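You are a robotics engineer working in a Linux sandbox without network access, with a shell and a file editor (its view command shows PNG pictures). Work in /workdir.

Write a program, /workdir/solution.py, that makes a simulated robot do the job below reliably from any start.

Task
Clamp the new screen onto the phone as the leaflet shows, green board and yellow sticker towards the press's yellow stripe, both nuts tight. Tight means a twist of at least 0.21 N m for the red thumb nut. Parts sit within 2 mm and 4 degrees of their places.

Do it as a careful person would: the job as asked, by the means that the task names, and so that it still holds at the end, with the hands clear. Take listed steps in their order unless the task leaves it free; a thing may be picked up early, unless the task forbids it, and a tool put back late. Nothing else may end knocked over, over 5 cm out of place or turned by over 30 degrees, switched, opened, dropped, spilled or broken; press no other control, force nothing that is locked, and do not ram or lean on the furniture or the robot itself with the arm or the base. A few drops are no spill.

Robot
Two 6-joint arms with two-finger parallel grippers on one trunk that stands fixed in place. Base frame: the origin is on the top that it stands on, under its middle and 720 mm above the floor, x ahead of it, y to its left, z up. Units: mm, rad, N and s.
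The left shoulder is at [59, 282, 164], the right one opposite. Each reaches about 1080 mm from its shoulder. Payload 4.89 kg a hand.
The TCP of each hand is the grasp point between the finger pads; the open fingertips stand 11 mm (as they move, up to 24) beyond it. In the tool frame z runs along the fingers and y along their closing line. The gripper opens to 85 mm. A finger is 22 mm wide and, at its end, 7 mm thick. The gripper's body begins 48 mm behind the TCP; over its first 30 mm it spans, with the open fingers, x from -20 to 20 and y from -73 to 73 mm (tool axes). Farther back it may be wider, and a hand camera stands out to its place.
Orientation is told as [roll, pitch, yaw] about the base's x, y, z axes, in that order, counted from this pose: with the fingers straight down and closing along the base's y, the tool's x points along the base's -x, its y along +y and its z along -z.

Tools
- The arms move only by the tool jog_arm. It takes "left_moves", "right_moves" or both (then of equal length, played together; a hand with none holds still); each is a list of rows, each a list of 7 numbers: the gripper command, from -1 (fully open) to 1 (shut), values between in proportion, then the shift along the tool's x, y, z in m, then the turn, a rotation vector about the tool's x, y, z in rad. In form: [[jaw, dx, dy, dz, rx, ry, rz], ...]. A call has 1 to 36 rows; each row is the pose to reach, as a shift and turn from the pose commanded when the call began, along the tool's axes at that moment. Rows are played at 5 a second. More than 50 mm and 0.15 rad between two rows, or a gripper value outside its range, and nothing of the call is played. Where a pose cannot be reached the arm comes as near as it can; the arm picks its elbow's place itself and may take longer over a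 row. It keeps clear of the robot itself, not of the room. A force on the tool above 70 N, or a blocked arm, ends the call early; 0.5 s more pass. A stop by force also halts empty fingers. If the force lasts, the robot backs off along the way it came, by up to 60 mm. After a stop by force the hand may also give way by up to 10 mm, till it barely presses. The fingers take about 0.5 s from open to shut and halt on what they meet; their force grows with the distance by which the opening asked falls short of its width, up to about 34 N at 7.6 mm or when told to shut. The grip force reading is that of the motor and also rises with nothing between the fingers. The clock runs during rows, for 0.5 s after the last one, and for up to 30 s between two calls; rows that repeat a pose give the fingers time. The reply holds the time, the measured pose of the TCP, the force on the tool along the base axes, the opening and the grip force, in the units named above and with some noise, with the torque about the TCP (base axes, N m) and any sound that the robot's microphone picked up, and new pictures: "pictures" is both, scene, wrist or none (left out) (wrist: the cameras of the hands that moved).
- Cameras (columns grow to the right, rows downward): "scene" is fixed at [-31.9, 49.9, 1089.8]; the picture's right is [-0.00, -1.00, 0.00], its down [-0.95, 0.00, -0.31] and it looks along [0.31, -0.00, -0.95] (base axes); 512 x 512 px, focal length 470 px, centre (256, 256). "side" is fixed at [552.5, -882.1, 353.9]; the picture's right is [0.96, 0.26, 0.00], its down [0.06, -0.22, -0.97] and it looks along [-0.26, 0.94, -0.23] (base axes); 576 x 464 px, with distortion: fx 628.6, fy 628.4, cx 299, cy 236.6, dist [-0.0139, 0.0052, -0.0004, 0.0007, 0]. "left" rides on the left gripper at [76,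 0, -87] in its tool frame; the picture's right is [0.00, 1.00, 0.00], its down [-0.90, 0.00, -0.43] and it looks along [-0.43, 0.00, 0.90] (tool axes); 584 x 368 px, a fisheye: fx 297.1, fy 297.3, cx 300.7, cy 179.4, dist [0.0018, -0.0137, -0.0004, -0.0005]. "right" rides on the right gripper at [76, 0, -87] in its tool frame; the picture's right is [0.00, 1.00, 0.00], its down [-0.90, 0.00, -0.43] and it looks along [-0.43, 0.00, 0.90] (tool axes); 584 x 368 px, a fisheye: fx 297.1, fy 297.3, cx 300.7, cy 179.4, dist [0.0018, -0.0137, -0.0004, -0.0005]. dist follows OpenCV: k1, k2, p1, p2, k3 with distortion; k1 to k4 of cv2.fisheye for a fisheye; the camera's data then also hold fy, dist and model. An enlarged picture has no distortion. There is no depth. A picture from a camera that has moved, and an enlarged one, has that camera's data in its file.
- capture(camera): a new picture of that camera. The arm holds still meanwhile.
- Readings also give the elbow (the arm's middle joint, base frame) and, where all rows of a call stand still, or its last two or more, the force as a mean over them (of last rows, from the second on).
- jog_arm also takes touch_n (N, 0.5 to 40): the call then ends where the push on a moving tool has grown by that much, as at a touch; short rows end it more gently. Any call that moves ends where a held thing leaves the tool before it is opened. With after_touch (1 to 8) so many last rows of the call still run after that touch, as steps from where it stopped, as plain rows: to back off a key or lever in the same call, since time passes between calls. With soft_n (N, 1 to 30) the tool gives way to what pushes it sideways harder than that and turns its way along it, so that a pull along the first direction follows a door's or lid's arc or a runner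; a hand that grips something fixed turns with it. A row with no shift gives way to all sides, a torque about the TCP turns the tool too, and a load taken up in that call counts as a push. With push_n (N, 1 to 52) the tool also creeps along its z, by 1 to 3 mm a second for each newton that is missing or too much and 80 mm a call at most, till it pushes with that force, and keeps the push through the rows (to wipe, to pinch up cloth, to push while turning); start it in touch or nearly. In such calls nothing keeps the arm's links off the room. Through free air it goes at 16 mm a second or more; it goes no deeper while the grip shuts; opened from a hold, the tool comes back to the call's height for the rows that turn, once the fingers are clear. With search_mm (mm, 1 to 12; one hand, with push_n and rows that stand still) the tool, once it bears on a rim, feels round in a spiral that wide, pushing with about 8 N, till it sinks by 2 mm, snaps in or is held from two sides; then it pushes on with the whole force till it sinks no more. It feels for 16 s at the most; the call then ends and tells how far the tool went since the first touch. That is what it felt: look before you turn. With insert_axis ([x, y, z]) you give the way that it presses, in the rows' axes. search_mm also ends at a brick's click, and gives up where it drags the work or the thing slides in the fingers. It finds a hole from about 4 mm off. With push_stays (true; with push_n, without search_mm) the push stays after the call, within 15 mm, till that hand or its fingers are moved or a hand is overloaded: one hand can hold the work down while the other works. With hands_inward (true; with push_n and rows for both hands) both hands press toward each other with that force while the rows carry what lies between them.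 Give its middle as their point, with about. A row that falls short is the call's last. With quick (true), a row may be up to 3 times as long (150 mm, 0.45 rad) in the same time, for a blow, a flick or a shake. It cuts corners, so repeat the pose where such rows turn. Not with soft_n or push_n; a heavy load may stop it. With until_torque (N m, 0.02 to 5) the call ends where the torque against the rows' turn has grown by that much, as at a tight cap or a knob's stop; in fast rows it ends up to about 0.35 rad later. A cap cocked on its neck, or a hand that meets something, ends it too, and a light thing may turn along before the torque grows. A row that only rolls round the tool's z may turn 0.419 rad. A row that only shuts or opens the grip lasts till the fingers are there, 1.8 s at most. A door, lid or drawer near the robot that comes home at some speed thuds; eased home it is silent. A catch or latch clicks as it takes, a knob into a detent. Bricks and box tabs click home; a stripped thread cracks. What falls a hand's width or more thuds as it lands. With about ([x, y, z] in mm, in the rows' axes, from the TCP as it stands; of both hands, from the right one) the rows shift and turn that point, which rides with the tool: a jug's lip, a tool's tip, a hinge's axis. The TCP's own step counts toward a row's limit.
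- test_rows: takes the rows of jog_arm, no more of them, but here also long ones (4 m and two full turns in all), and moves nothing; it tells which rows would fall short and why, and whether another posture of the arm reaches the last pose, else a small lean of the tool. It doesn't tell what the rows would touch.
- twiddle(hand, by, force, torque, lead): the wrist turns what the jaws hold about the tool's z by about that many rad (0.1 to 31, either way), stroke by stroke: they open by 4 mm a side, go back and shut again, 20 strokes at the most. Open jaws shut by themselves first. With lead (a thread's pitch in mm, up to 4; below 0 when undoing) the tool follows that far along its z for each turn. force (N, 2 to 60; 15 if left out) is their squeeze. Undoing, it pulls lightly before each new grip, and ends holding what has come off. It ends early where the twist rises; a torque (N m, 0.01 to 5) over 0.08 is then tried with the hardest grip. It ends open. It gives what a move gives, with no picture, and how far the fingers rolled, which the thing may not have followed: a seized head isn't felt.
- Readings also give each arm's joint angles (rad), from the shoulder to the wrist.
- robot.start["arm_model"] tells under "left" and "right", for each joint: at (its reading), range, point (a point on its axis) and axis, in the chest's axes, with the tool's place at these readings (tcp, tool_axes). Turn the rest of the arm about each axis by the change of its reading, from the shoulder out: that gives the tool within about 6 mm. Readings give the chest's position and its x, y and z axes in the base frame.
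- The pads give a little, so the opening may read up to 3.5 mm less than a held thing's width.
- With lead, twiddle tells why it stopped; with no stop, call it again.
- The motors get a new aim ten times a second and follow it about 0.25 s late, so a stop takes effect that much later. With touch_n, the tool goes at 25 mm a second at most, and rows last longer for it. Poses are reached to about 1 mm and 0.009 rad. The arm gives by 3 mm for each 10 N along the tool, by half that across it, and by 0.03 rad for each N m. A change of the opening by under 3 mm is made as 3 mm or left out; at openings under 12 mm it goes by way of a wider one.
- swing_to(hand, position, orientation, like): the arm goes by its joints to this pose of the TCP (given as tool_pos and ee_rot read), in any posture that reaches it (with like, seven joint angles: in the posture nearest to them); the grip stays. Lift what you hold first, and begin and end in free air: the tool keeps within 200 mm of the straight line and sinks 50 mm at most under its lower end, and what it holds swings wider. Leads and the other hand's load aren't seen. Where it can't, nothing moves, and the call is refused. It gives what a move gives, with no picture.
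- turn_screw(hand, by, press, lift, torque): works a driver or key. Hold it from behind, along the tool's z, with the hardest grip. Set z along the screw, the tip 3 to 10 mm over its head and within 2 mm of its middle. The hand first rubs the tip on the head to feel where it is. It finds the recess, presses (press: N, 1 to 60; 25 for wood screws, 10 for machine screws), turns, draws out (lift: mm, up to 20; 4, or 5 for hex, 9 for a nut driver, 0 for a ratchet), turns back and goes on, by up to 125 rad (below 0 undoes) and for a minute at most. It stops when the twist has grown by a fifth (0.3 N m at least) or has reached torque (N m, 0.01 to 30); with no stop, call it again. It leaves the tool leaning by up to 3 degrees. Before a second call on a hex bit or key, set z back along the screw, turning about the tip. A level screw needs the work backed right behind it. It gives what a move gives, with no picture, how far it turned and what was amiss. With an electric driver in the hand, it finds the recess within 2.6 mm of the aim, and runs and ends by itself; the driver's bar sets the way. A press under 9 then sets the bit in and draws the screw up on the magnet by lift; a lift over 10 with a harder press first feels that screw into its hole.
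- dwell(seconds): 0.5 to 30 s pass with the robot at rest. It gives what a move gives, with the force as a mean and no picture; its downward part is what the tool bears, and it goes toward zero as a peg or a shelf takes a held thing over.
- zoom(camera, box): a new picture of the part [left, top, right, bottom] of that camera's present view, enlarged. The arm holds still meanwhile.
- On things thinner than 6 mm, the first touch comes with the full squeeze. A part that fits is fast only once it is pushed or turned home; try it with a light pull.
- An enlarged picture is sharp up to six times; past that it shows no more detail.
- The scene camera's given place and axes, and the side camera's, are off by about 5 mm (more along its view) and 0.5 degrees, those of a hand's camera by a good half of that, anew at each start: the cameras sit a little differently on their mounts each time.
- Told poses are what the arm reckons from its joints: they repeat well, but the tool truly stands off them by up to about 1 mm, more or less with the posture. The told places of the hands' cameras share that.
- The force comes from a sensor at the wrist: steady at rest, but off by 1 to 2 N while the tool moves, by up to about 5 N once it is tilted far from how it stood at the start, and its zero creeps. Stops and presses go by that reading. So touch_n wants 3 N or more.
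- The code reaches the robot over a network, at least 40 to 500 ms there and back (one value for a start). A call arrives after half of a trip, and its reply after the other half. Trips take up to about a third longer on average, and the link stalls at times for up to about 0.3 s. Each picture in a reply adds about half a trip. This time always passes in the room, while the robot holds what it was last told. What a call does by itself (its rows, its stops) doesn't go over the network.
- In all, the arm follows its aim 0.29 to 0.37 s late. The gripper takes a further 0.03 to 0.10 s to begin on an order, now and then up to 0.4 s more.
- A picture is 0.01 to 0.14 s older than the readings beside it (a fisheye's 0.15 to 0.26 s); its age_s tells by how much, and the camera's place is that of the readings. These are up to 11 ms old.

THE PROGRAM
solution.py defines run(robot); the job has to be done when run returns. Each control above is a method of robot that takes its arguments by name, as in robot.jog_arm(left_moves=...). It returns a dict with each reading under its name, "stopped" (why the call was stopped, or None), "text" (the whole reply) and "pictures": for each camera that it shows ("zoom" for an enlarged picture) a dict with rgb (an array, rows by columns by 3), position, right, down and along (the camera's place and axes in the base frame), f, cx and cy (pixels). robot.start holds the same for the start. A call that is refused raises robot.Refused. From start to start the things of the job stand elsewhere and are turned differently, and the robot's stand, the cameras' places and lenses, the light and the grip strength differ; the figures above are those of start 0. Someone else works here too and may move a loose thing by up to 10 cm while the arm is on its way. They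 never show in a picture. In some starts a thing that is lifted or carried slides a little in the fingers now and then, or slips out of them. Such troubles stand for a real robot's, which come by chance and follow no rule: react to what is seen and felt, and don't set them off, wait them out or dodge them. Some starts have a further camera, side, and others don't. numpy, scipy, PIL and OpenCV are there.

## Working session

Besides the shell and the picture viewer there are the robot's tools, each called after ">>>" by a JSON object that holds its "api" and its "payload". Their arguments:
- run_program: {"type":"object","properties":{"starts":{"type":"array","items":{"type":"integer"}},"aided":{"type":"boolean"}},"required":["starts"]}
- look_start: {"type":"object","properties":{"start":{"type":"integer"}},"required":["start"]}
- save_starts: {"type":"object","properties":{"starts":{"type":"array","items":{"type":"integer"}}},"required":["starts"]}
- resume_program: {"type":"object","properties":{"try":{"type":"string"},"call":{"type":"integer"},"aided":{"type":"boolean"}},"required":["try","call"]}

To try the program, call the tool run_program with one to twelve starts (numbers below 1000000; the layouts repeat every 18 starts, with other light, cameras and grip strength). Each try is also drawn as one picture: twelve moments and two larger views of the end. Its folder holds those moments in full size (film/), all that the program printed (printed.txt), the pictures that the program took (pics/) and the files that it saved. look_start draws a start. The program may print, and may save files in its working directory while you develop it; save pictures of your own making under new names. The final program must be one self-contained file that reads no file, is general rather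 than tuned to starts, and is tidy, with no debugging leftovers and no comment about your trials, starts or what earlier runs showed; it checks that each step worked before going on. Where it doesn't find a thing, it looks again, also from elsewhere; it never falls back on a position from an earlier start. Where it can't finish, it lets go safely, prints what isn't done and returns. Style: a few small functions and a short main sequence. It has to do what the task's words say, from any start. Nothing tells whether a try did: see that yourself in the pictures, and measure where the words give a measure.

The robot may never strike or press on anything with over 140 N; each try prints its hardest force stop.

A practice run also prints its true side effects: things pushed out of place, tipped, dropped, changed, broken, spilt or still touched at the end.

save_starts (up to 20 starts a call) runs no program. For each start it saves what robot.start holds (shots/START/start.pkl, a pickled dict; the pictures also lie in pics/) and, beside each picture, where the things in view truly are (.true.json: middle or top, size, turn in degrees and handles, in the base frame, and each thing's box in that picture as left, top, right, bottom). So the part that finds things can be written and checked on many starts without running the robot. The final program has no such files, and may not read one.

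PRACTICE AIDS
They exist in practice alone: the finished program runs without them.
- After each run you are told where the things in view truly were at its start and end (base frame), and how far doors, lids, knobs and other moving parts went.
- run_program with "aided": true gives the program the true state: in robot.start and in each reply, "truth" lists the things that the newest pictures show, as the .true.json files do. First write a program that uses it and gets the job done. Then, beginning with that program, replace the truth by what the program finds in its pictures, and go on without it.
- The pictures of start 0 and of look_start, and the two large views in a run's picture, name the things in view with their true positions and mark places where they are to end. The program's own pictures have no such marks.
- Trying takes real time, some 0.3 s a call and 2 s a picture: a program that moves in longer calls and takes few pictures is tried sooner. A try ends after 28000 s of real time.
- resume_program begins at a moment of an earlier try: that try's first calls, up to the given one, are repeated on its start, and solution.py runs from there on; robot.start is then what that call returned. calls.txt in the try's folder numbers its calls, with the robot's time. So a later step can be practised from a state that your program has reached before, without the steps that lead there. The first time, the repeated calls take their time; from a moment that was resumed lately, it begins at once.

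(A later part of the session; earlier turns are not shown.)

```bash
cd /workdir && cat src/a_models.py src/b_vision.py
```

```text
"""Clamp a new screen onto a phone in the screen press, in the leaflet's order.

Poses are 4x4 matrices in mm. A hand's frame sits at its TCP, with z up, y along the
closing line and x pointing away from its camera. A thing's frame sits in the middle of
its underside, with x toward the end that belongs at the press's yellow stripe.
"""
from collections import namedtuple
from contextlib import suppress
from copy import copy

import cv2
import numpy as np
from numpy.linalg import inv, norm
from scipy.ndimage import gaussian_filter, map_coordinates
from scipy.optimize import least_squares
from scipy.spatial.transform import Rotation


class Trouble(Exception):
    """A step cannot be finished."""


# ---------------------------------------------------------------- poses

def pose(x=0.0, y=0.0, z=0.0, roll=0.0, pitch=0.0, yaw=0.0):
    matrix = np.eye(4)
    matrix[:3, :3] = Rotation.from_euler("xyz", [roll, pitch, yaw]).as_matrix()
    matrix[:3, 3] = x, y, z
    return matrix


def numbers(matrix):
    """The arguments of pose() that give this matrix."""
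    return np.r_[matrix[:3, 3], Rotation.from_matrix(matrix[:3, :3]).as_euler("xyz")]


def moved(matrix, points):
    return points @ matrix[:3, :3].T + matrix[:3, 3]


def raised(matrix, by):
    return pose(z=by) @ matrix


def tilt(matrix):
    return np.arccos(min(matrix[2, 2], 1.0))


def wrap(angle):
    return (angle + np.pi) % (2 * np.pi) - np.pi


# ---------------------------------------------------------------- the things of the job

Face = namedtuple("Face", "points colour sign", defaults=[1])  # convex; sign -1 is a hole
Thing = namedtuple("Thing", "name length width height ways faces")  # ways 0 is round


def slab(length, width, radius, levels, x=0.0, y=0.0):
    """Corner points of a rounded rectangle, or a disc, at each of the given heights."""
    angles = (np.arange(32) + 0.5) * np.pi / 16
    rim = np.c_[np.cos(angles), np.sin(angles)]
    rim = np.unique(radius * rim + np.sign(rim) * (np.array([length, width]) / 2 - radius), axis=0)
    return np.array([[x + u, y + v, z] for z in levels for u, v in rim])


def disc(diameter, levels, x=0.0):
    return slab(diameter, diameter, diameter / 2, levels, x)


def brackets():
    """The eight chamfered walls that hold the stack at its corners."""
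    end = np.r_[slab(4, 21, 0, [16, 34.4], 66.6, 23.1), slab(2.4, 21, 0, [36], 67.4, 23.1)]
    side = np.r_[slab(21, 4, 0, [16, 34.4], 58.1, 31.6), slab(21, 2.4, 0, [36], 58.1, 32.4)]
    return [Face(wall * [u, v, 1], "dark") for wall in (end, side) for u in (1, -1) for v in (1, -1)]


STUDS = (86.0, -86.0)
STUD_TOP = 75.0
THREAD = 7.5  # how far above its seat a nut meets the thread
PITCH = 1.25
BRACKET_TOP = 36.0
PLATE = Thing("press", 214, 92, 16, 1, [
    Face(slab(213.2, 91.2, 5, [15.7]), "pale"),
    Face(slab(11.8, 79.8, 0, [16], 99.1), "yellow")])
EMPTY_PRESS = PLATE._replace(faces=PLATE.faces + brackets())
RED_PAD = Thing("red pad", 128, 58, 6, 2, [Face(slab(128, 58, 6, [0.5, 5.7]), "red")])
BLUE_PAD = Thing("blue pad", 128, 58, 6, 2, [Face(slab(128, 58, 6, [0.5, 5.7]), "blue")])
PHONE = Thing("phone body", 128, 58, 8, 1, [
    Face(slab(128, 58, 6, [7.9]), "pale"),
    Face(slab(66, 46, 2, [6.1], -8), "dark"),
    Face(slab(12, 8, 0, [6.1], -51), "orange"),
    Face(slab(30, 50, 2, [6.1], 45), "green")])
SCREEN = Thing("screen", 128, 58, 4, 1, [
    Face(slab(127.9, 57.9, 6, [3.8]), "dark"),
    Face(slab(14.2, 30.2, 2, [4], 54.1), "yellow")])
BAR = Thing("pressure bar", 202, 50, 10, 2, [Face(slab(202, 50, 0, [9.8]), "yellow")] + [
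    Face(disc(9.6, [9.8], x), "yellow", -1) for x in STUDS])
COLLAR = Thing("collar", 22, 22, 9, 0, [
    Face(disc(22.1, [0.5, 8.5]), "white"), Face(disc(9, [8.5]), "white", -1)])
NUT = Thing("thumb nut", 30, 30, 15, 0, [
    Face(disc(30.2, [5.6, 14.5]), "red"), Face(disc(8.7, [14.6]), "red", -1)])

# The leaflet's steps: each part, and its seat along the press and above the bench.
STEPS = [(RED_PAD, 0, 16), (PHONE, 0, 22), (SCREEN, 0, 28), (BLUE_PAD, 0, 32), (BAR, 0, 38),
         *[(COLLAR, x, 48) for x in STUDS], *[(NUT, x, 57) for x in STUDS]]


# ---------------------------------------------------------------- seeing

CELL = 2.0
BENCH = np.stack(np.meshgrid(np.arange(-140, 700, CELL), np.arange(-480, 560, CELL), indexing="ij"), -1)
CONTRAST = {"red": (1, -1, 0), "blue": (-1, 0, 1), "green": (-1, 1, 0), "yellow": (1, 0, -1), "orange": (1, 0, -1),
            "dark": (-0.33, -0.33, -0.33), "pale": (0.4, 0, 0.6)}


def camera_pose(picture):
    axes = np.array([picture["right"], picture["down"], picture["along"]]).T
    matrix = pose(*picture["position"])
    matrix[:3, :3] = Rotation.from_matrix(axes).as_matrix()
    return matrix


class View:
    """A picture and the pose of its camera."""

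    def __init__(self, picture, camera=None):
        self.data = picture
        self.camera = camera_pose(picture) if camera is None else camera
        self.rgb = gaussian_filter(picture["rgb"].astype(np.float32), (0.8, 0.8, 0))
        self.hidden = np.zeros(self.rgb.shape[:2], np.uint8)

    def behind(self, solids):
        """The same view, with whatever lies behind these convex solids left out."""
        view = copy(self)
        view.hidden = self.hidden.copy()
        for points in solids:
            hull = cv2.convexHull(self.project(points).clip(-9999, 9999).astype(np.int32))
            cv2.fillConvexPoly(view.hidden, hull, 1)
            cv2.polylines(view.hidden, [hull], True, 1, int(self.data["f"] / 100) + 2)
        return view

    def project(self, points, change=np.eye(4)):
        """Pixels of points in the base frame."""
        local = moved(inv(self.camera @ change), points)
        across, depth = norm(local[..., :2], axis=-1) + 1e-9, local[..., 2]
        if self.data.get("model") == "fisheye":
            angle = np.arctan2(across, depth)
            radius = angle * np.polyval([*self.data["dist"][::-1], 1], angle ** 2)
        else:
            radius = across / np.maximum(depth, 1e-3)
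        centre = [self.data["cx"] - 0.5, self.data["cy"] - 0.5]
        return local[..., :2] * (self.data["f"] * radius / across)[..., None] + centre

    def colours(self, z):
        """Masks over BENCH of the colours seen on the level z, judged against the mat's."""
        pixels = self.project(np.dstack([BENCH, np.full(BENCH.shape[:2], z)])).astype(np.float32)
        rgb = cv2.remap(self.rgb, pixels, None, cv2.INTER_LINEAR) + 4
        seen = rgb.max(2) > 5
        logs = np.log(rgb / mat_colour(rgb[seen]))
        red, blue, light = logs[..., 0] - logs[..., 1], logs[..., 2] - logs[..., 1], logs.mean(2)
        mat = (abs(red) < 0.085) & (abs(blue) < 0.13) & (light > -1.3)
        grey = ~mat & (red > -0.05) & (red < 0.5) & (blue > -0.2)
        masks = {"mat": mat, "red": (red > 0.6) & (blue > -0.45), "blue": (red < -0.2) & (blue > 0.3),
                 "green": (red < -0.11) & (blue < 0), "yellow": (red > 0.15) & (blue < -0.4),
                 "dark": grey & (light < -0.4), "pale": grey & (light > -0.5), "white": grey & (light > 0.1)}
        return {name: (mask & seen).astype(np.float32) for name, mask in masks.items()}


def mat_colour(samples):
    """The commonest greenish colour among the samples."""
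    hues = np.log(samples[:, [0, 2]] / samples[:, [1]])
    counts, reds, blues = np.histogram2d(*hues[hues.sum(1) < -0.08].T, bins=45, range=[(-0.6, 0.3)] * 2)
    red, blue = np.unravel_index(gaussian_filter(counts, 1).argmax(), counts.shape)
    distance = norm(hues - [reds[red] + 0.01, blues[blue] + 0.01], axis=1)
    return np.median(samples[distance < distance.min() + 0.08], 0)


def at(field, points):
    """Values of a field over BENCH at these points."""
    cells = (np.atleast_2d(points)[:, :2] - BENCH[0, 0]) / CELL
    return map_coordinates(field, cells.T, order=1, mode="nearest")


def paint(image, points, value, origin=BENCH[0, 0]):
    """Fill the outline of points, as seen from above."""
    cells = np.round((points[:, :2] - origin) / CELL * 16).astype(np.int32)
    cv2.fillConvexPoly(image, cv2.convexHull(cells[:, ::-1].copy()), value, shift=4)


def distance_to(mask):
    return CELL * cv2.distanceTransform((mask == 0).astype(np.uint8), cv2.DIST_L2, 5)


def spot(view, thing, z=0.0):
    """Where the thing's pattern of colours shows, lying at height z: (score, pose), best first."""
    masks = view.colours(z + thing.height)
    plain = len({face.colour for face in thing.faces}) == 1  # then it must stand out from its ground
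    fields = [0.5 + 0.5 * masks["mat"] - plain * masks[thing.faces[0].colour]]
    fields += [masks[thing.faces[0].colour]]
    fields += [cv2.dilate(masks[face.colour], np.ones((3, 3))) if face.sign > 0 and face.colour in masks else None
               for face in thing.faces[1:]]  # blur narrows the small marks
    half = int((np.hypot(thing.length, thing.width) / 2 + 12) / CELL)
    origin = np.full(2, -half * CELL)
    best, best_yaw = np.zeros((2, *BENCH.shape[:2]))
    for yaw in np.arange(0, 2 * np.pi / thing.ways, np.pi / 36) if thing.ways else [0]:
        labels = np.full((2 * half + 1,) * 2, -1, np.int32)
        for margin, label in ((18, 0), (6, -1)):
            ring = slab(thing.length + margin, thing.width + margin, 14, [0])
            paint(labels, moved(pose(yaw=yaw), ring), label, origin)
        for label, face in enumerate(thing.faces, 1):
            paint(labels, moved(pose(yaw=yaw), face.points), label, origin)
        score = np.ones(BENCH.shape[:2])
        for label, field in enumerate(fields):
            if field is not None:
                region = (labels == label).astype(np.float32)
                score *= cv2.filter2D(field, -1, region / region.sum()).clip(0)
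        best_yaw[score > best] = yaw
        best = np.maximum(best, score)
    found = []
    while best.max() > 0.2 and len(found) < 4:
        cell = np.unravel_index(best.argmax(), best.shape)
        found.append((best[cell], pose(*BENCH[cell], z, yaw=best_yaw[cell])))
        best[norm(BENCH - BENCH[cell], axis=2) < 0.7 * thing.length] = 0
    return found


def shows_mark(view, thing, place):
    """Whether the colour of the thing's last face shows where it would if the thing lay there."""
    mark = [face for face in thing.faces if face.sign > 0][-1]
    points = moved(place, 0.7 * mark.points + 0.3 * mark.points.mean(0))
    return at(view.colours(place[2, 3] + thing.height)[mark.colour], points).mean() > 0.7


def edges(view, face, place, reach, change):
    """Find a face's outline within reach (mm) of where it should show.

    Returns, for each point of the outline that lies in the picture: the point on the thing,
    the pixel found, the outline's normal in mm per pixel, and whether the edge is clear.
    """
    corners = view.project(moved(place, face.points), change).astype(np.float32)
    hull = cv2.convexHull(corners, returnPoints=False)[:, 0]
    points, normals = [], []
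    for i, j in zip(hull, np.roll(hull, -1)):
        count = int(norm(face.points[j] - face.points[i]) / 1.5) + 1
        points += list(np.linspace(face.points[i], face.points[j], 2 * count + 1)[1::2])
        normals += [(corners[j] - corners[i])[::-1] * [1, -1]] * count
    points, normals = np.array(points), np.array(normals) / (norm(normals, axis=1)[:, None] + 1e-9)
    pixels = view.project(moved(place, points), change)
    scale = view.data["f"] / norm(moved(place, points.mean(0)) - view.camera[:3, 3])
    steps = np.arange(-int(reach * scale) - 3, int(reach * scale) + 4)
    rays = pixels[:, None] + normals[:, None] * steps[:, None]
    profile = cv2.remap(view.rgb, rays.astype(np.float32), None, cv2.INTER_LINEAR, borderMode=cv2.BORDER_REPLICATE)
    if face.colour in CONTRAST:
        slope = (profile[:, :-2] - profile[:, 2:]) @ CONTRAST[face.colour] * face.sign
    else:  # white may show lighter or darker than its ground
        ratio = np.log((profile[:, :-2] + 20) / (profile[:, 2:] + 20))
        slope = 250 * norm(ratio - 0.6 * ratio.mean(2, keepdims=True), axis=2)
    peak = (slope * (1 - 0.5 * (steps[1:-1] / steps[-1]) ** 2))[:, 1:-1].argmax(1) + 1
    before, top, after = (slope[np.arange(len(peak)), peak + k] for k in (-1, 0, 1))
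    offset = steps[1:-1][peak] + (0.5 * (before - after) / np.minimum(before - 2 * top + after, -1e-3)).clip(-1, 1)
    clear = (top > max(5, 0.25 * np.percentile(top, 80))) & (peak > 1) & (peak < slope.shape[1] - 2)
    inside = ((pixels > 2) & (pixels < np.array(view.hidden.shape[::-1]) - 3)).all(1)
    inside &= map_coordinates(view.hidden, pixels.T[::-1], order=0) == 0
    return [a[inside] for a in (points, pixels + normals * offset[:, None], normals / scale, clear)]


def fit(views, thing, guess, spread, reach, squeeze=1e-6, camera_spread=()):
    """Fit the thing's outlines to the pictures, from a guess that is good to about spread.

    Returns its pose, the share of its outlines that the pictures bear out, and the change of
    the camera's mount, which is fitted too if camera_spread is given.
    """
    spread = np.r_[spread, squeeze, camera_spread]
    state = np.zeros(len(spread))

    def unpack(values):
        return guess @ pose(*values[:6]) @ np.diag([1, 1 + values[6], 1, 1]), pose(*values[7:])

    def misses(values):
        place, change = unpack(values)
        return np.concatenate([((view.project(moved(place, points), change) - pixels) * normals).sum(1)
                               for view, (points, pixels, normals, _) in zip(views, found)])

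    for span in np.geomspace(reach, 0.8, 5):
        place, change = unpack(state)
        found = [[np.concatenate(column) for column in
                  zip(*[edges(view, face, place, span, change) for face in thing.faces])] for view in views]
        clear = np.concatenate([columns[3] for columns in found])
        if clear.sum() < 12:
            return guess, 0.0, np.eye(4)
        weight = np.sqrt(clear.sum() / len(views) / 8) * 0.15

        def residuals(values):
            return np.r_[soften(misses(values)[clear], span / 4), weight * soften(values / spread, 2.0)]

        state = least_squares(residuals, state, x_scale=spread, max_nfev=12).x
    support = np.mean(clear & (abs(misses(state)) < 0.5))
    return guess @ pose(*state[:6]), support, pose(*state[7:])


def soften(errors, scale):
    """Errors as least squares should see them, so that those far beyond scale count little."""
    return np.sign(errors) * scale * np.sqrt(np.log1p((errors / scale) ** 2))
```

```bash
cd /workdir && cat src/c_arm.py && sed -n 1,330p src/d_job.py
```

```text
# ---------------------------------------------------------------- moving

TOOL_AXES = np.array([-1.0, 1.0, -1.0])  # the tool's axes, as signs of the hand frame's
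WRIST_OFFSET = 138.0  # how far the TCP lies beside the plane that an arm swings in
JOINT_STEPS = np.array([0.5, 0.5, 0.5, 0.002, 0.002, 0.005])  # the miss that the motors' steps explain
OPEN = 85.0


def fingertips(opening):
    """How far the fingertips stand beyond the TCP."""
    return np.interp(opening, [22, 30, 44, 58, 72, 85], [24.5, 24.1, 22.2, 19.8, 16.0, 11.2])


def line(start, goal, step=40.0):
    """Poses along a straight line, one for each row."""
    shift = goal[:3, 3] - start[:3, 3]
    turn = Rotation.from_matrix(start[:3, :3].T @ goal[:3, :3]).as_rotvec()
    poses = []
    for part in np.linspace(0, 1, int(max(norm(shift) / step, norm(turn) / 0.12)) + 2)[1:]:
        poses.append(pose(*start[:3, 3] + part * shift))
        poses[-1][:3, :3] = start[:3, :3] @ Rotation.from_rotvec(part * turn).as_matrix()
    return poses


class Arm:
    """One arm, with its gripper and hand camera."""

    def __init__(self, robot, side):
        self.robot, self.side, self.reply = robot, side, robot.start
        self.outward = 1 if side == "left" else -1
        self.base = np.array(robot.start["arm_model"][side]["point"][0][:2])
        self.lens = robot.start["pictures"][side]
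        self.mount = inv(self.pose) @ camera_pose(self.lens)
        self.aim, self.opening = self.pose, OPEN

    def read(self, name):
        return np.array(self.reply[f"{self.side}_{name}"])

    @property
    def pose(self):
        return pose(*self.read("tool_pos"), *self.read("ee_rot"))

    @property
    def twist(self):
        return self.polar(self.aim)[5]

    def rows(self, poses):
        rows, last = [], np.zeros(3)
        for target in poses:
            step = inv(self.aim) @ target
            turn = Rotation.from_matrix(step[:3, :3]).as_rotvec()
            last = min(turn, turn * (1 - 2 * np.pi / (norm(turn) + 1e-9)), key=lambda t: norm(t - last))
            rows.append(np.r_[1 - 2 * self.opening / OPEN, step[:3, 3] * TOOL_AXES / 1000, last * TOOL_AXES].tolist())
        return {f"{self.side}_moves": rows}

    def reaches(self, poses):
        some = poses[::-(len(poses) // 30 + 1)][::-1]
        return "every row is in reach" in self.robot.test_rows(**self.rows(some))["text"]

    def play(self, poses, **options):
        """Run through the poses. False if the arm was stopped or fell short."""
        chunks = [poses[first:first + 24] for first in range(0, len(poses), 24)]
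        return all(self.arrived(self.robot.jog_arm(**self.rows(chunk), **options), chunk[-1]) for chunk in chunks)

    def arrived(self, reply, goal):
        """Take in the reply to a move. False if the arm was stopped or fell short."""
        self.reply = reply
        miss = numbers(inv(goal) @ self.pose)
        if reply["stopped"] or norm(miss[:3]) > 4 or norm(miss[3:]) > 0.04:
            self.aim = self.pose
            return False
        # Rows count from the commanded pose, which is not told: it is reckoned from the misses.
        self.aim = goal @ pose(*miss - 0.75 * miss.clip(-JOINT_STEPS, JOINT_STEPS))
        return True

    def move(self, goal, step=40.0, **options):
        return self.play(line(self.aim, goal, step) + [goal], **options)

    def roll(self, twist, lead=0.0, **options):
        """Roll the hand about its own axis to this twist, following a thread of that lead."""
        by = twist - self.twist
        turns = [*np.linspace(0, by, int(abs(by) / 0.4) + 2)[1:], by]
        return self.play([self.aim @ pose(z=lead * turn / (2 * np.pi), yaw=turn) for turn in turns], **options)

    def jaws(self, opening):
        self.opening = min(opening, OPEN)
        self.play([self.aim] * 3)

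    def holds(self, width):
        return -5 < self.read("gripper_width") - width < 3

    def holds_anything(self):
        self.jaws(0)
        return self.read("gripper_width") > 2

    def polar(self, place):
        """Distance and bearing from the arm's base, height, tilt, and the last joint's twist."""
        x, y, z, roll, pitch, yaw = numbers(place) - [*self.base, 0, 0, 0, 0]
        distance, bearing = np.hypot(x, y), np.arctan2(y, x)
        return np.array([distance, bearing, z, roll, pitch, wrap(yaw - self.heading(distance, bearing))])

    def heading(self, distance, bearing):
        return bearing + self.outward * np.arcsin(min(WRIST_OFFSET / distance, 1))

    def from_polar(self, distance, bearing, z, roll=0.0, pitch=0.0, twist=0.0):
        x, y = self.base + distance * np.array([np.cos(bearing), np.sin(bearing)])
        return pose(x, y, z, roll, pitch, twist + self.heading(distance, bearing))

    def route(self, goal, hub):
        """Poses that lead up, round the arm's base and down. Wide turns are made over the hub."""
        start, end, middle = self.polar(self.aim), self.polar(goal), self.polar(hub)
        twist = start[5].clip(-2.75, 2.75)
        stops = [start, np.r_[start[:5], twist], end.copy(), end]
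        if abs(end[5] - twist) > 0.6:
            stops[2:2] = [np.r_[middle[:5], twist], np.r_[middle[:5], end[5]]]
        for stop in stops[1:-1]:
            stop[2] = max(start[2], end[2])
        poses = []
        for a, b in zip(stops, stops[1:]):
            span = abs(b - a)
            length = norm([span[0], span[1] * max(a[0], b[0]), span[2]])
            count = int(max(length / 32, (span[3:].sum() + 1.5 * span[1] + span[0] / 400) / 0.13) + 0.98)
            poses += [self.from_polar(*a + (b - a) * k / count) for k in range(1, count + 1)]
            poses += poses[-1:] * (count > 0)
        return poses + [goal]

    def look(self, points=None):
        """A picture from the hand camera, enlarged on these points if any are given."""
        camera = self.pose @ self.mount
        if points is None:
            return View(self.robot.capture(camera=self.side)["pictures"][self.side], camera)
        pixels = View(self.lens, camera).project(points)
        size = np.array(self.lens["rgb"].shape[1::-1])
        low, high = (pixels.min(0) - 18).clip(0, size - 60), (pixels.max(0) + 18).clip(60, size)
        box = [int(edge) for edge in (*low, *high)]
        return View(self.robot.zoom(camera=self.side, box=box)["pictures"]["zoom"], camera)

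    def fingers(self):
        """The two fingers as convex solids in the base frame."""
        gap = self.read("gripper_width") / 2
        return [moved(self.pose, np.r_[slab(22, 7, 0, [2 - fingertips(2 * gap)], 0, side * (gap + 3.5)),
                                       slab(26, 14, 0, [-4], 0, side * (gap + 7)),
                                       slab(36, 50, 0, [25, 45], 0, side * (gap + 20))]) for side in (1, -1)]


# ---------------------------------------------------------------- the job

TRIES = 8  # how often a step is tried
HOVER = 135.0  # TCP height from which things are looked at; what is held then clears the studs
HIGH = 370.0  # TCP height that clears the leaflets
LYING = (8, 8, 1, 0.02, 0.02, 0.15)  # how well a spotted thing's pose is known
HELD = (3, 1, 2, 0.01, 0.08, 0.02)  # how a thing may shift in the fingers
SEATED = (1, 1, 3, 0.03, 0.03, 0.03)  # how a thing may lie off its seat
THREADED = (1, 1, 1, 0.003, 0.003, 0.01)  # how a nut may stand on its stud
SUPPORT = 0.45  # the share of a thing's outlines that a picture must bear out
OFF_CENTRE = 33.0  # the fingers pass between the brackets if they grip within this of the middle
BESIDE = pose(0, -95, HOVER)  # where, in the press's frame, a carried thing is turned and waits
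NUDGES = [(0, 0), (0, 0), (1, 0), (-1, 0), (0, 1), (0, -1), (1, 1), (1, -1), (-1, 1), (-1, -1)]  # if it sticks
STEEP = 0.36  # a thing that leans sideways by more leaves no room for a finger at its foot
SHOVE = 130.0  # far enough to push a thing past the brackets and a stud
FLAT = np.pi / 4  # the angle from one flat of a nut to the next
STROKE = 3.5 * FLAT  # the wrist turns a nut from this twist to its opposite
WIDE = NUT.width + 24  # an opening that leaves a nut room if the press shifts
TIGHT = 0.35  # N m that a nut is tightened to

# How a thing may lie that has fallen onto or against another: height, roll and pitch.
STACKED = [(0, 0, 0), (14, 0, 0), (34, 0, 0), (48, 0, 0)]
LEANING = [(z, way * roll, way * pitch) for way in (1, -1) for z, roll, pitch in (
    (8, 0.28, 0), (20, 0.75, 0), (38, 0.3, 0), (8, 0, 0.13), (25, 0, 0.4), (52, 0, 0.4))]


def outline(thing, place, margin=0.0):
    length, width = thing.length + 2 * margin, thing.width + 2 * margin
    return moved(place, slab(length, width, 6 if thing.ways else width / 2, [0, thing.height]))


def alike(thing, seen, other):
    """Of the poses in which a symmetrical thing looks as seen, the one nearest to other."""
    turn = numbers(inv(seen) @ other)[5]
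    if thing.ways:
        turn = round(turn * thing.ways / (2 * np.pi)) * 2 * np.pi / thing.ways
    return seen @ pose(yaw=turn)


def flat(place):
    x, y, _, _, _, yaw = numbers(place)
    return pose(x, y, yaw=yaw)


def apart(one, other):
    return norm(one[:2, 3] - other[:2, 3])


def could_lie(thing, place):
    return -5 < outline(thing, place)[:, 2].min() < 52 and tilt(place) < (1.1 if thing.ways else 0.2)


def grip_height(thing, roll=0.0):
    """The TCP's height above a thing's underside: the fingers cover 5 mm of its side, if the mat lets them."""
    return fingertips(thing.width) + max(min(0.2 * thing.height, thing.height - 5), 10 * abs(roll) - 1)


def standing_proud(thing, off):
    """How much higher than it should a thing stands that lies so far off its seat."""
    return outline(thing, off)[:, 2].max() - thing.height if thing.ways else off[2, 3] - THREAD * (thing is NUT)


def rim_above(z):
    """How far the brackets or studs that take a part stand above its seat at this height."""
    return (BRACKET_TOP if z < BRACKET_TOP else STUD_TOP) - z


def wind_up(arm, twist, height):
    """Roll an open hand back for a stroke and centre it on its nut. Returns the nut's height, if it shows."""
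    arm.roll(twist)
    guess = pose(*arm.aim[:2, 3], height)
    view = arm.look(outline(NUT, guess, margin=4)).behind(arm.fingers())
    seen, support = max((fit([view], NUT, guess, THREADED, reach)[:2] for reach in (2, 4, 9)), key=lambda hit: hit[1])
    print("  nut", arm.side, fmt(inv(guess) @ seen), round(support, 2), round(height, 2))  # DBG
    if support < SUPPORT:
        return None
    arm.move(pose(*seen[:3, 3] + [0, 0, grip_height(NUT)], yaw=numbers(arm.aim)[5]))
    return seen[2, 3]


def fmt(m):  # DBG
    n = numbers(m)  # DBG
    return f"[{n[0]:.2f} {n[1]:.2f} {n[2]:.2f} | {np.degrees(n[3]):.2f} {np.degrees(n[4]):.2f} {np.degrees(n[5]):.2f}]"  # DBG


def TRUTH(reply):  # DBG
    t = reply.get("truth") or []  # DBG
    TRUTH.p = ([e["yaw"] for e in t if e["name"] == "gold pressure bar"] or [getattr(TRUTH, "p", 0)])[0]  # DBG
    return [int((e["yaw"] - TRUTH.p) % 360) for e in sorted(t, key=lambda e: e["centre"][1]) if "red thumb" in e["name"] and e["centre"][2] > 50]  # DBG


class Job:
    """The two arms, and what is known of the bench and of the work done so far."""

    def __init__(self, robot):
        self.robot = robot
        self.arms = [Arm(robot, side) for side in ("left", "right")]
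        self.arm = self.arms[1]
        self.press = pose(260, 0, 0)  # the bench in front of the robot, to steer by till the press is seen
        self.placed = []  # (thing, its seat in the press's frame)
        self.thing = self.held = None  # what the working hand holds, and its pose in that hand
        self.overviews = []
        self.emptied = []  # places that things have left since the overviews were taken
        self.to_tall = None  # over BENCH, the distance to the nearest big thing
        self.mishaps = 0  # how often the present step has gone wrong

    # ---- getting about

    def working_first(self):
        return sorted(self.arms, key=lambda arm: arm is not self.arm)

    def go(self, goal, arm=None):
        """Travel to a pose; where the arm falls short on the way, it goes round by the press."""
        arm, hub = arm or self.arm, self.press @ BESIDE
        for stops in ([goal], [arm.from_polar(*arm.polar(hub)[:3]), goal]):
            if all(arm.play(arm.route(stop, hub)) for stop in stops):
                return
            if arm.reply["stopped"]:
                break
        raise Trouble(f"the {arm.side} arm {arm.reply['stopped'] or 'could not get through'}")

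    def rise(self):
        """Lift the hand straight up to the height that it travels at."""
        arm = self.arm
        arm.move(raised(arm.aim, max(HOVER - arm.aim[2, 3], 0)), 25)

    def park(self, arm, twist=0.0):
        """Fold an arm back behind its shoulder, where the other arm can reach past it."""
        self.go(arm.from_polar(540, arm.outward * 2.5, HIGH, twist=twist), arm)

    def use(self, arm):
        """Bring this arm out over the middle of the bench, and the other one away."""
        if arm is not self.arm:
            self.park(self.arm)
            self.arm = arm
            self.go(arm.from_polar(*arm.polar(self.press)[:2], HIGH))

    def survey(self):
        """Two wide pictures of the bench from the working arm, looking out and looking back."""
        arm, views = self.arm, []
        for x, yaw in ((350, 0), (250, -arm.outward * 0.9 * np.pi)):
            self.go(pose(x, arm.outward * (120 - self.mishaps % 3 * 30), HIGH, yaw=yaw))
            views.append(arm.look())
        return views

    def scene(self):
        return View(self.robot.capture(camera="scene")["pictures"]["scene"])

    # ---- the press

    def start(self):
        """Survey the bench, and measure the press and each hand camera's mount."""
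        for arm in self.arms:
            self.use(arm)
            for attempt in range(3):
                self.mishaps = attempt
                views = self.survey()
                if self.spot_press(views) and self.calibrate(views):
                    break
            else:
                raise Trouble("the press could not be measured")
            self.overviews += views
        taken = self.taken_up()
        paint(taken, moved(self.press, slab(PLATE.length + 30, PLATE.width + 30, 0, [0])), 0)
        tall = cv2.morphologyEx(taken, cv2.MORPH_OPEN, np.ones((37, 37)))
        self.to_tall = distance_to(cv2.dilate(tall, np.ones((15, 15))) & taken)

    def taken_up(self):
        """A mask of the bench where no overview shows bare mat."""
        return (sum(view.colours(0)["mat"] for view in self.overviews) == 0).astype(np.uint8)

    def spot_press(self, views):
        """Place the press roughly, by its plate or else by the top of the stack on it. False if unseen."""
        thing, seat = ([(PLATE, np.eye(4))] + [entry for entry in self.placed if entry[0].ways])[-1]
        for tried in (views, [self.scene()]):
            found = [fit([view], thing, guess, (8, 8, 4, 0.01, 0.01, 0.1), 8)[:2]
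                     for view in tried for _, guess in spot(view, thing, seat[2, 3])]
            print("  spot press", [(fmt(p), float(round(s, 2))) for p, s in found])  # DBG
            place, support = max(found, key=lambda hit: hit[1], default=(None, 0))
            if support > SUPPORT:
                self.press = flat(alike(thing, place, self.press @ seat) @ inv(seat))
                return True
        return False

    def calibrate(self, earlier):
        """Fit the press and the camera's mount together, to views from four sides."""
        arm, press, views = self.arm, self.press, []
        stands = [press @ pose(x, 0, HOVER, yaw=yaw)
                  for x, yaw in ((-15, 0), (15, np.pi), (50, np.pi / 2), (-50, -np.pi / 2))]
        for stand in sorted(stands, key=lambda place: arm.polar(place)[5]):
            if abs(arm.polar(stand)[5]) < 2.95:
                self.go(stand)
                views.append(arm.look(outline(PLATE, press)))
                press, support, change = fit(views, EMPTY_PRESS, press, (8, 8, 0.01, 0.004, 0.004, 0.1), 12,
                                             camera_spread=(3, 3, 6, 0.006, 0.006, 0.006))
                print("cal", arm.side, fmt(press), round(support, 2), fmt(arm.mount @ change))  # DBG
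                if support < 0.6:
                    return False
                press[2, 3], arm.mount = 0, arm.mount @ change
                for view in views + earlier:
                    view.camera = view.camera @ change
        self.press = flat(press)
        return True

    def covers(self):
        """The solids that may hide the press from the hand camera."""
        things = [(thing, self.press @ seat) for thing, seat in self.placed]
        if self.thing:
            things.append((self.thing, self.arm.pose @ self.held))
        return self.arm.fingers() + [outline(*entry) for entry in things]

    def backdrop(self, thing):
        """The solids against which a thing shows no outline."""
        return [moved(self.press, face.points) for face in brackets()] if thing is SCREEN else []

    def on_press(self, points):
        return (abs(moved(inv(self.press), points)[..., :2]) < [PLATE.length / 2, PLATE.width / 2]).all(-1).any()

    def fit_press(self, view, shift):
        """The press's pose in a picture, if it lies within shift (mm) of where it was."""
        press, support, _ = fit([view.behind(self.covers())], EMPTY_PRESS, self.press,
                                (shift / 2, shift / 2, 0.4, 0.002, 0.002, shift / 200), shift + 1)
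        print("  press", fmt(inv(self.press) @ press), round(support, 2))  # DBG
        return press if support > 0.6 else None

    def measure_press(self, stand):
        """Measure the press from this hand pose in its own frame, following it if it has moved."""
        for attempt in range(4):
            self.go(self.press @ stand)
            view = self.arm.look(outline(PLATE, self.press))
            press = self.fit_press(view, 10 if attempt else 5)
            if press is not None:
                shift, self.press = apart(press, self.press), flat(press)
                if shift < 3:
                    return view
            elif attempt:
                self.spot_press(self.survey())
        raise Trouble("the press could not be measured")

    # ---- picking a part up

    def sightings(self, thing):
        """Places where the thing may lie, each with its picture; then new pictures are taken."""
        yield from self.spotted(thing, self.overviews)
        self.overviews, self.emptied = [], []
        for arm in self.working_first():
            self.use(arm)
            views = self.survey()
            self.overviews += views
            yield from self.spotted(thing, views)
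        yield from self.spotted(thing, [self.scene()])

    def spotted(self, thing, views):
        found = [(score, place, view) for view in views for score, place in spot(view, thing)]
        tried, least = list(self.emptied), 0.25 if thing.ways else 0.4
        for score, place, view in sorted(found, key=lambda hit: -hit[0]):
            if score > least and self.loose(thing, place) and all(apart(place, other) > 25 for other in tried):
                tried.append(place)
                least = max(least, 0.6 * score)
                print("  sighting", fmt(place), round(score, 2))  # DBG
                yield place, view

    def loose(self, thing, place):
        """Whether a sighting can be of a loose part, not of a fitted one or of something big."""
        fitted = any(other is thing and apart(place, self.press @ seat) < 24 for other, seat in self.placed)
        middle = place[:3, 3]
        return at(self.to_tall, middle)[0] > 8 and not fitted and (self.mishaps or not self.on_press(middle))

    def locate(self, view, thing, near):
        """The thing's pose in a picture, about there, or None. After a mishap it need not lie flat."""
        guesses = [near]
        slides = (0, 15, -15) if thing is BAR else (0,)  # its end may lie outside the picture
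        for z, roll, pitch in (STACKED + LEANING * (thing.ways > 0)) if self.mishaps else [(near[2, 3], 0, 0)]:
            guesses += [guess @ pose(x, roll=roll, pitch=pitch) for _, guess in spot(view, thing, z) for x in slides
                        if apart(guess, near) < 160 and self.loose(thing, guess)]
        fits = [fit([view], thing, guess, LYING, reach)[:2] for guess in guesses for reach in (3, 8)]
        fits = [(support - tilt(seen) / 5 - abs(seen[2, 3]) / 300 - apart(seen, near) / 500, seen)
                for seen, support in fits
                if support > SUPPORT + tilt(seen) / 8 and self.loose(thing, seen) and could_lie(thing, seen)]
        print("  hover", self.arm.side, [(fmt(p), float(round(s, 2))) for s, p in sorted(fits, key=lambda hit: -hit[0])[:3]])  # DBG
        return alike(thing, max(fits, key=lambda hit: hit[0])[1], near) if fits else None

    def plate_in_way(self, thing, grip):
        """Whether a finger would stand on the press's plate in this grip."""
        tips = moved(grip, slab(22, thing.width + 28, 0, [-fingertips(thing.width)]))
        return self.on_press(tips[tips[:, 2] < PLATE.height - 1.5])

    def grips(self, arm, thing, place, view):
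        """(cost, hand pose) of each way to grip the thing, those with most room about them first."""
        others = cv2.morphologyEx(1 - view.colours(0)["mat"], cv2.MORPH_OPEN, np.ones((2, 2)))
        eye, own = view.camera[:3, 3], outline(thing, place, margin=3)
        paint(others, eye + (own - eye) * eye[2] / (eye[2] - own[:, 2:]), 0)
        to_any = distance_to(others)
        studs = moved(self.press, np.array([[x, 0, 0] for x in STUDS]))[:, :2]
        ranked = []
        for shift in (0, 15, -15, 30, -30, 48, -48) if thing.ways else (0,):
            for yaw in np.arange(0, 2 * np.pi, np.pi if thing.ways else np.pi / 12):
                grip = place @ pose(shift, 0, grip_height(thing, numbers(place)[3]), yaw=yaw)
                fingers = moved(grip, slab(22, thing.width + 28, 0, [0]))
                body = moved(grip, np.array([[0, 66, 0], [0, -66, 0], [-85, 0, 0]]))
                twist = arm.polar(grip)[5]
                cost = (abs(shift) / 3 + 20 * (abs(shift) > OFF_CENTRE) + abs(twist) + 2 * abs(twist - arm.twist)
                        + 3 * (5 - at(to_any, fingers)).clip(0).sum()
                        + 60 * self.plate_in_way(thing, grip)
                        + 0.5 * (35 - at(self.to_tall, body)).clip(0).sum()
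                        + 2 * (28 - norm(body[:2, None, :2] - studs, axis=2)).clip(0).sum())
                if abs(twist) < 2.9:  # chance varies the choice when a step keeps going wrong
                    ranked.append((cost + np.random.uniform(0, 15 * max(self.mishaps - 1, 0)), grip))
        return sorted(ranked, key=lambda pair: pair[0])

    def can_reach(self, goal):
        above = raised(goal, HOVER - goal[2, 3])
        return self.arm.reaches(self.arm.route(above, self.press @ BESIDE) + line(above, goal))

    def plan_grip(self, thing, place, view):
        """Choose the arm and a grip that it can reach; awkward grips come last."""
        def effort(arm):
            distance = arm.polar(place)[0]
            return distance - 150 * (arm is self.arm) + 1000 * (distance < 290)

        for low, high in ((0, 30), (30, np.inf)):
            for arm in sorted(self.arms, key=effort):
                for cost, grip in self.grips(arm, thing, place, view)[:16]:
                    if low <= cost < high:
                        self.use(arm)
                        if arm.aim[2, 3] > HIGH - 50:  # lower down it reaches farther
                            self.go(arm.from_polar(*arm.polar(self.press @ BESIDE)[:3], twist=arm.twist))
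                        if self.can_reach(grip):
```

```bash
cd /workdir && sed -n 331,700p src/d_job.py
```

```text
                            print("  plan", arm.side, round(cost), round((inv(place) @ grip)[0, 3]))  # DBG
                            return grip
        return None

    def approach(self, thing, place, view):
        """Close in on a sighting, looking again on the way. Returns the thing's pose and the grip."""
        for _ in range(6):
            if abs(numbers(place)[3]) > STEEP or tilt(place) > 0.6:
                place = self.shove(thing, place)
            grip = self.plan_grip(thing, place, view)
            if grip is None:
                return None
            arm = self.arm
            arm.opening = thing.width + 14
            self.go(raised(grip, HOVER - grip[2, 3]))
            view = arm.look()
            seen = self.locate(view, thing, place)
            if seen is None:
                return None
            change, hold, place = numbers(inv(place) @ seen), inv(place) @ grip, seen
            if norm(change[:3]) > 14 or norm(change[3:]) > 0.15:
                continue
            if self.mishaps and thing.ways and self.plate_in_way(thing, place @ hold):
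                place = self.shove(thing, place)
                continue
            arm.move(place @ hold @ pose(z=35))
            seen, support, _ = fit([arm.look(outline(thing, place))], thing, place, LYING, 3)
            print("  low", fmt(seen), round(support, 2))  # DBG
            if support > (0.55 if self.mishaps else 0.7) and apart(seen, place) < 3:  # else it may be on the move
                seen = alike(thing, seen, place)
                return seen, seen @ hold
            self.rise()
        return None

    def shove(self, thing, place):
        """Push a thing by its end, away from the press, to give the fingers room. Returns its new place."""
        arm = self.arm
        way = flat(place) @ pose(yaw=np.pi * (place[:2, 0] @ (place - self.press)[:2, 3] < 0))
        arm.opening = 0
        for gap in (18, 10):
            start = way @ pose(-thing.length / 2 - gap, 0, max(place[2, 3] - 2, 1.5) + fingertips(0))
            start = pose(*thing.height * place[:2, 2]) @ start @ pose(yaw=np.pi / 2)
            start = min(start, start @ pose(yaw=np.pi), key=lambda hand: abs(arm.polar(hand)[5]))
            self.rise()
            self.go(raised(start, HOVER - start[2, 3]))
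            if not arm.move(start, 4, touch_n=4):
                arm.move(raised(arm.aim, 2))
            print("  hook", fmt(inv(start) @ arm.pose), arm.read("contact_force"))  # DBG
            if arm.aim[2, 3] - fingertips(0) < outline(thing, place)[:, 2].max() - 1:  # low enough to catch it
                break
        arm.move(pose(*SHOVE * way[:2, 0]) @ arm.aim, 6, touch_n=11)
        print("  pulled", fmt(inv(start) @ arm.pose), arm.read("contact_force"))  # DBG
        shift = (arm.aim - start)[:2, 3]
        self.rise()
        return pose(*0.9 * shift) @ flat(place)

    def pick(self, thing):
        """Find the thing, grip it and lift it."""
        for sighting, view in self.sightings(thing):
            found = self.approach(thing, sighting, view)
            if found:
                break
        else:
            raise Trouble(f"the {thing.name} was not found")
        arm, (place, grip) = self.arm, found
        self.emptied += [sighting, place]
        if arm.move(grip @ pose(z=20)):
            arm.move(grip, 4, touch_n=6)
        if arm.aim[2, 3] > grip[2, 3] + 1.5:
            if self.mishaps and thing.ways:
                self.shove(thing, place)
            raise Trouble(f"the fingers met something beside the {thing.name}")
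        arm.jaws(thing.width - 9)  # fingers that shut on nothing would reach down into the mat
        print("  grip", fmt(inv(arm.pose) @ place), arm.read("gripper_width"), arm.read("grip_force"), arm.read("contact_force"))  # DBG
        if not arm.holds(thing.width):
            arm.jaws(thing.width + 14)
            raise Trouble(f"the fingers missed the {thing.name}")
        arm.jaws(0)
        self.thing, self.held = thing, inv(arm.pose) @ place
        if not thing.ways:
            self.held = alike(thing, self.held, np.eye(4))
        self.in_hand()
        away = 25 * grip[:2, 3] / norm(grip[:2, 3]) * (norm(grip[:2, 3]) < 150)  # from the camera's post
        low = raised(arm.aim, 22)
        arm.play(line(arm.aim, low, 12) + line(low, pose(*away) @ low))
        self.rise()

    # ---- carrying a part and putting it in

    def in_hand(self):
        """Measure the held thing's pose in the hand anew. Returns the picture."""
        arm, thing = self.arm, self.thing
        if not arm.holds(thing.width):
            raise Trouble(f"the {thing.name} is not in the fingers")
        view = arm.look(outline(thing, arm.pose @ self.held))
        clear = view.behind(self.backdrop(thing))
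        pivot = pose(z=-fingertips(thing.width) + 2)
        slides = [pivot @ pose(x, 0, z, 0, pitch) @ inv(pivot)
                  for pitch in (0, 0.15, -0.15, 0.35, -0.35) for x, z in ((0, 0), (4, 0), (-4, 0), (0, -3))]
        best, most = None, 0.0
        for slide in slides:
            seen, support, _ = fit([clear], thing, arm.pose @ slide @ self.held, HELD, 2 + thing.length / 50,
                                   squeeze=0.05 if "pad" in thing.name else 1e-6)
            if support > most + 0.03:
                best, most = seen, support
            if most > 0.7:
                break
        if most < SUPPORT:
            raise Trouble(f"the {thing.name} does not show in the fingers as it should")
        self.held = alike(thing, inv(arm.pose) @ best, self.held)
        print("  in hand", fmt(self.held), round(most, 2), arm.read("gripper_width"), "" if slide is slides[0] else "multi")  # DBG
        return view

    def easier_way(self, seat):
        """The held thing's seat, turned the way that suits the wrist if it fits both ways round."""
        def effort(way):
            twist = self.arm.polar(self.press @ way @ inv(self.held))[5]
            return abs(twist - self.arm.twist) + 10 * (abs(twist) > 2.6)

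        return min(seat, seat @ pose(yaw=np.pi), key=effort) if self.thing.ways == 2 else seat

    def put(self, seat):
        """Lower the held thing onto its seat; it stays in the fingers."""
        arm, thing = self.arm, self.thing
        seat, z = self.easier_way(seat), seat[2, 3]
        rim, depth = rim_above(z), THREAD * (thing is NUT)
        self.measure_press(BESIDE @ flat(seat @ inv(self.held)))
        self.check_hold()
        arm.move(self.press @ seat @ pose(z=HOVER - z + self.held[2, 3]) @ inv(self.held))
        for nudge in NUDGES:
            arm.move(self.press @ seat @ pose(z=rim + 6) @ inv(self.held), 15)
            view = self.check_hold()
            if not thing.ways:
                view = arm.look(outline(PLATE, self.press))
            press = None if thing is BAR else self.fit_press(view, 1.5)
            place = (self.press if press is None else press) @ seat
            arm.move(place @ pose(*nudge, rim + 2) @ inv(self.held))
            arm.move(place @ pose(*nudge, depth - 1) @ inv(self.held), 1.5, touch_n=8 if thing.ways else 4)
            self.in_hand()
            off = inv(place) @ arm.pose @ self.held
            print("  down", not arm.reply["stopped"], fmt(off), arm.read("contact_force"), arm.read("torque"))  # DBG
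            if standing_proud(thing, off) < min(rim - 2, 5.5):
                return
            arm.move(raised(arm.aim, rim + 6 - off[2, 3]), 8)
        raise Trouble(f"the {thing.name} did not go into its place")

    def check_hold(self):
        """Measure the hold, which has to leave the hand clear of brackets and studs."""
        view = self.in_hand()
        if abs(self.held[0, 3]) > OFF_CENTRE or tilt(self.held) > 0.2:
            raise Trouble(f"the {self.thing.name} needs a better grip")
        return view

    def release(self):
        self.arm.jaws(self.thing.width + 12)
        self.thing = self.held = None
        self.rise()

    def lay_down(self):
        """Lower what the hand holds onto a bare part of the mat, which also sets it level."""
        arm, thing = self.arm, self.thing
        room = distance_to(self.taken_up())
        spine = np.linspace(-1, 1, 5)[:, None] * [(thing.length - thing.width) / 2, 0, 0]
        hold = inv(flat(self.held))
        places = [pose(x, y, yaw=yaw) for x in range(150, 430, 20) for y in range(-200, 300, 20)
                  for yaw in np.arange(4) * np.pi / 2 + numbers(self.press)[5]]
        places.sort(key=lambda place: apart(place, arm.aim) / 30 + abs(arm.polar(place @ hold)[5])
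                    - min(at(room, moved(place, spine)).min() - thing.width / 2, 35))
        for place in places[:20]:
            goal = raised(place @ hold, fingertips(thing.width) + 2.5)
            if self.can_reach(goal):
                self.go(raised(goal, HOVER - goal[2, 3]))
                if arm.move(raised(goal, 10), 5, touch_n=10):
                    arm.move(goal, 1.5, touch_n=10)
                print("  laid", fmt(arm.pose), arm.read("contact_force"))  # DBG
                if arm.aim[2, 3] < max(goal[2, 3], -self.held[2, 3]) + 5:
                    break
                self.rise()
                if not arm.holds_anything():
                    break

    def let_go(self):
        """Leave the hand empty and above everything."""
        arm = self.arm
        for _ in range(3):
            if self.thing and arm.holds_anything():
                with suppress(Trouble):
                    self.rise()
                    self.lay_down()
                    self.release()
        self.thing = self.held = None
        if arm.opening == 0:
            arm.jaws(NUT.width)
        self.rise()

    def seen_on(self, thing, seat):
        """Look at a thing in the press. Returns how it lies off its seat, or None if it is not there."""
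        arm = self.arm
        guesses = [seat @ pose(z=z) for z in (0, 3, 6, 9)] + [seat @ pose(yaw=np.pi)] * (thing.ways == 1)
        stand = pose(z=HOVER) @ flat(inv(self.press) @ arm.aim)
        for shift in ((-15, 0), (0, 25), (0, -25)):
            self.measure_press(stand @ pose(*shift))
            view = arm.look(outline(thing, self.press @ seat)).behind(arm.fingers() + self.backdrop(thing))
            seen, support = max((fit([view], thing, self.press @ guess, SEATED, 2)[:2] for guess in guesses),
                                key=lambda hit: hit[1])
            off = alike(thing, inv(self.press @ seat) @ seen, np.eye(4))
            print("  seated", fmt(off), round(support, 2))  # DBG
            if support > SUPPORT + 0.12 and norm(off[:2, 3]) < 2.5 and abs(numbers(off)[5]) < 0.07:
                return off
        return None

    def in_place(self, thing, seat):
        off = self.seen_on(thing, seat)
        return off is not None and standing_proud(thing, off) < min(rim_above(seat[2, 3]) - 1, 6)

    def fell_in(self, thing, seat):
        """Whether the thing lies in its place although the step went wrong."""
        with suppress(Trouble):
            self.go(self.press @ pose(z=HOVER) @ flat(seat))
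            if not thing.ways or shows_mark(self.arm.look(), thing, self.press @ seat):
                return self.in_place(thing, seat)
        return False

    def install(self, thing, x, z):
        """One step of the leaflet, tried again after a mishap."""
        seat = pose(x, 0, z, yaw=np.pi * (x < 0))
        for attempt in range(TRIES):
            self.mishaps = attempt
            try:
                self.pick(thing)
                self.put(seat)
                self.release()
                if self.in_place(thing, seat):
                    break
                raise Trouble(f"the {thing.name} does not lie in its place")
            except Trouble as trouble:
                print(f"Mishap: {trouble}.")
                print("  TROUBLE", trouble, self.arm.reply["stopped"])  # DBG
                self.let_go()
                if self.fell_in(thing, seat):
                    break
                self.overviews = []
        else:
            raise Trouble(f"the {thing.name} could not be fitted")
        self.placed.append((thing, seat))
        if thing is NUT:
            self.run_down(seat)

    # ---- the nuts

    def reach_nut(self, seat):
        """Lower the open fingers about a nut on its stud. Returns its height above its seat."""
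        arm = self.arm
        arm.opening = NUT.width + 12
        self.rise()
        self.go(self.press @ pose(z=HOVER) @ flat(seat) @ pose(-15))
        for _ in range(3):
            off = self.seen_on(NUT, seat)
            if off is not None and arm.move(self.press @ raised(seat, off[2, 3] + grip_height(NUT)), 5, touch_n=8):
                return off[2, 3]
            self.rise()
        raise Trouble("the fingers did not get about a nut")

    def run_down(self, seat):
        """Spin a nut down its stud to one flat short of its seat. Counting flats is finer than looking."""
        arm, gap = self.arm, THREAD
        self.reach_nut(seat)
        for _ in range(16):
            seen = wind_up(arm, STROKE, seat[2, 3] + gap)
            if seen is None:
                self.reach_nut(seat)
                continue
            gap = np.clip(gap, seen - seat[2, 3] - 1, seen - seat[2, 3] + 1)
            turn = min((round(gap / PITCH * 8) - 1) * FLAT, 2 * STROKE)
            if turn <= 0:
                return
            arm.jaws(0)
            arm.roll(STROKE - turn, PITCH, until_torque=0.25)
            print("  stroke", not arm.reply["stopped"], round(turn, 2), arm.read("contact_force"), arm.read("torque"), TRUTH(arm.reply))  # DBG
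            gap -= (STROKE - arm.twist) / (2 * np.pi) * PITCH
            arm.jaws(NUT.width + 12)
        raise Trouble("a nut does not run down its stud")

    def both(self, opening, steps):
        """Give both hands this opening and each a small step, in one call."""
        goals, rows = [], {}
        for arm, (shift, turn) in zip(self.arms, steps):
            arm.opening = opening
            goals.append(pose(*shift) @ arm.aim @ pose(z=-PITCH * turn / (2 * np.pi), yaw=-turn))
            rows.update(arm.rows(goals[-1:] * 2))
        reply = self.robot.jog_arm(**rows)
        for arm, goal in zip(self.arms, goals):
            arm.arrived(reply, goal)

    def readings(self, name):
        return np.array([arm.read(name) for arm in self.arms])

    def turn_nuts(self):
        """One stroke of both hands. Returns how far they rolled till both nuts resisted.

        A nut resists if it bears the full twist, or pries the fingers apart with its corners.
        """
        still = [((0, 0, 0), 0)] * 2
        self.both(WIDE, still)
        rest, zero = self.readings("contact_force"), self.readings("torque")[:, 2]
        self.both(0, still)
        self.both(0, [((0, 0, -1.5), 0)] * 2)
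        if not all(arm.holds(NUT.width) for arm in self.arms):
            raise Trouble("a nut is not between the fingers")
        narrowest, rolled, resists = NUT.width, np.zeros(2), np.zeros(2, bool)
        log = []  # DBG
        while not resists.all() and rolled.max() < STROKE:
            twist, width = self.readings("torque")[:, 2] - zero, self.readings("gripper_width")
            narrowest = np.minimum(narrowest, width)
            resists |= (twist > TIGHT) | (width > narrowest + 1)
            log.append((twist, width, norm(self.readings("contact_force") - rest - [0, 0, 3], axis=1) > 6, TRUTH(self.arm.reply)[::-1]))  # DBG
            turns = np.where(twist < 0.15, 0.1, 0.04) * ~resists
            shifts = 0.08 * (self.readings("contact_force") - rest - [0, 0, 3]).clip(-4, 4)  # no pull, no side force
            self.both(0, zip(shifts, turns))
            rolled += turns
        for k in (0, 1):  # DBG
            print("  both", "+-"[k], resists[k], rolled[k].round(2), " ".join(f"{t[k] * 100:.0f}" + "~" * int(c[k]) + (f"/{w[k]}" if w[k] > 28 else "") for t, w, c, _ in log), log[0][3][k:k + 1], TRUTH(self.arm.reply)[::-1][k:k + 1])  # DBG
        self.both(WIDE, still)
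        return rolled.max()

    def tighten(self):
        """Turn both nuts at once, one in each hand, which keeps the bar level and the press still."""
        nuts = sorted((self.press @ seat for thing, seat in self.placed if thing is NUT), key=lambda nut: -nut[1, 3])
        height = nuts[0][2, 3]
        self.rise()
        for arm in self.working_first():
            nut, arm.opening = nuts[self.arms.index(arm)], WIDE
            self.go(arm.from_polar(*arm.polar(nut)[:2], HOVER), arm)
            if not arm.move(raised(arm.aim, height + grip_height(NUT) - HOVER), 5, touch_n=8):
                raise Trouble("the fingers did not get about a nut")
        firm = 0
        for _ in range(8):
            for arm, twist in zip(self.arms, (0, STROKE)):  # so that each camera swings on its own side
                wind_up(arm, twist, height)
            firm = firm + 1 if self.turn_nuts() < 1.5 * FLAT else 0
            if firm == 2:
                return
        raise Trouble("the nuts did not get tight")

    def withdraw(self):
        """Let go, and take both hands away."""
        for arm in self.working_first():
            self.arm = arm
            with suppress(Trouble, self.robot.Refused):
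                self.let_go()
                self.park(arm, arm.twist)


def run(robot):
    job = Job(robot)
    try:
        job.start()
        for thing, x, z in STEPS:
            print("=====", thing.name, job.arm.reply["time"])  # DBG
            job.install(thing, x, z)
        job.tighten()
        print("Done: the screen is clamped and both nuts are tight.")
    except (Trouble, robot.Refused) as trouble:
        left = [f"fit the {thing.name}" for thing, _, _ in STEPS[len(job.placed):]] + ["tighten the nuts"]
        print(f"Stopped: {trouble}. Not done: {', '.join(left)}.")
    job.withdraw()
```

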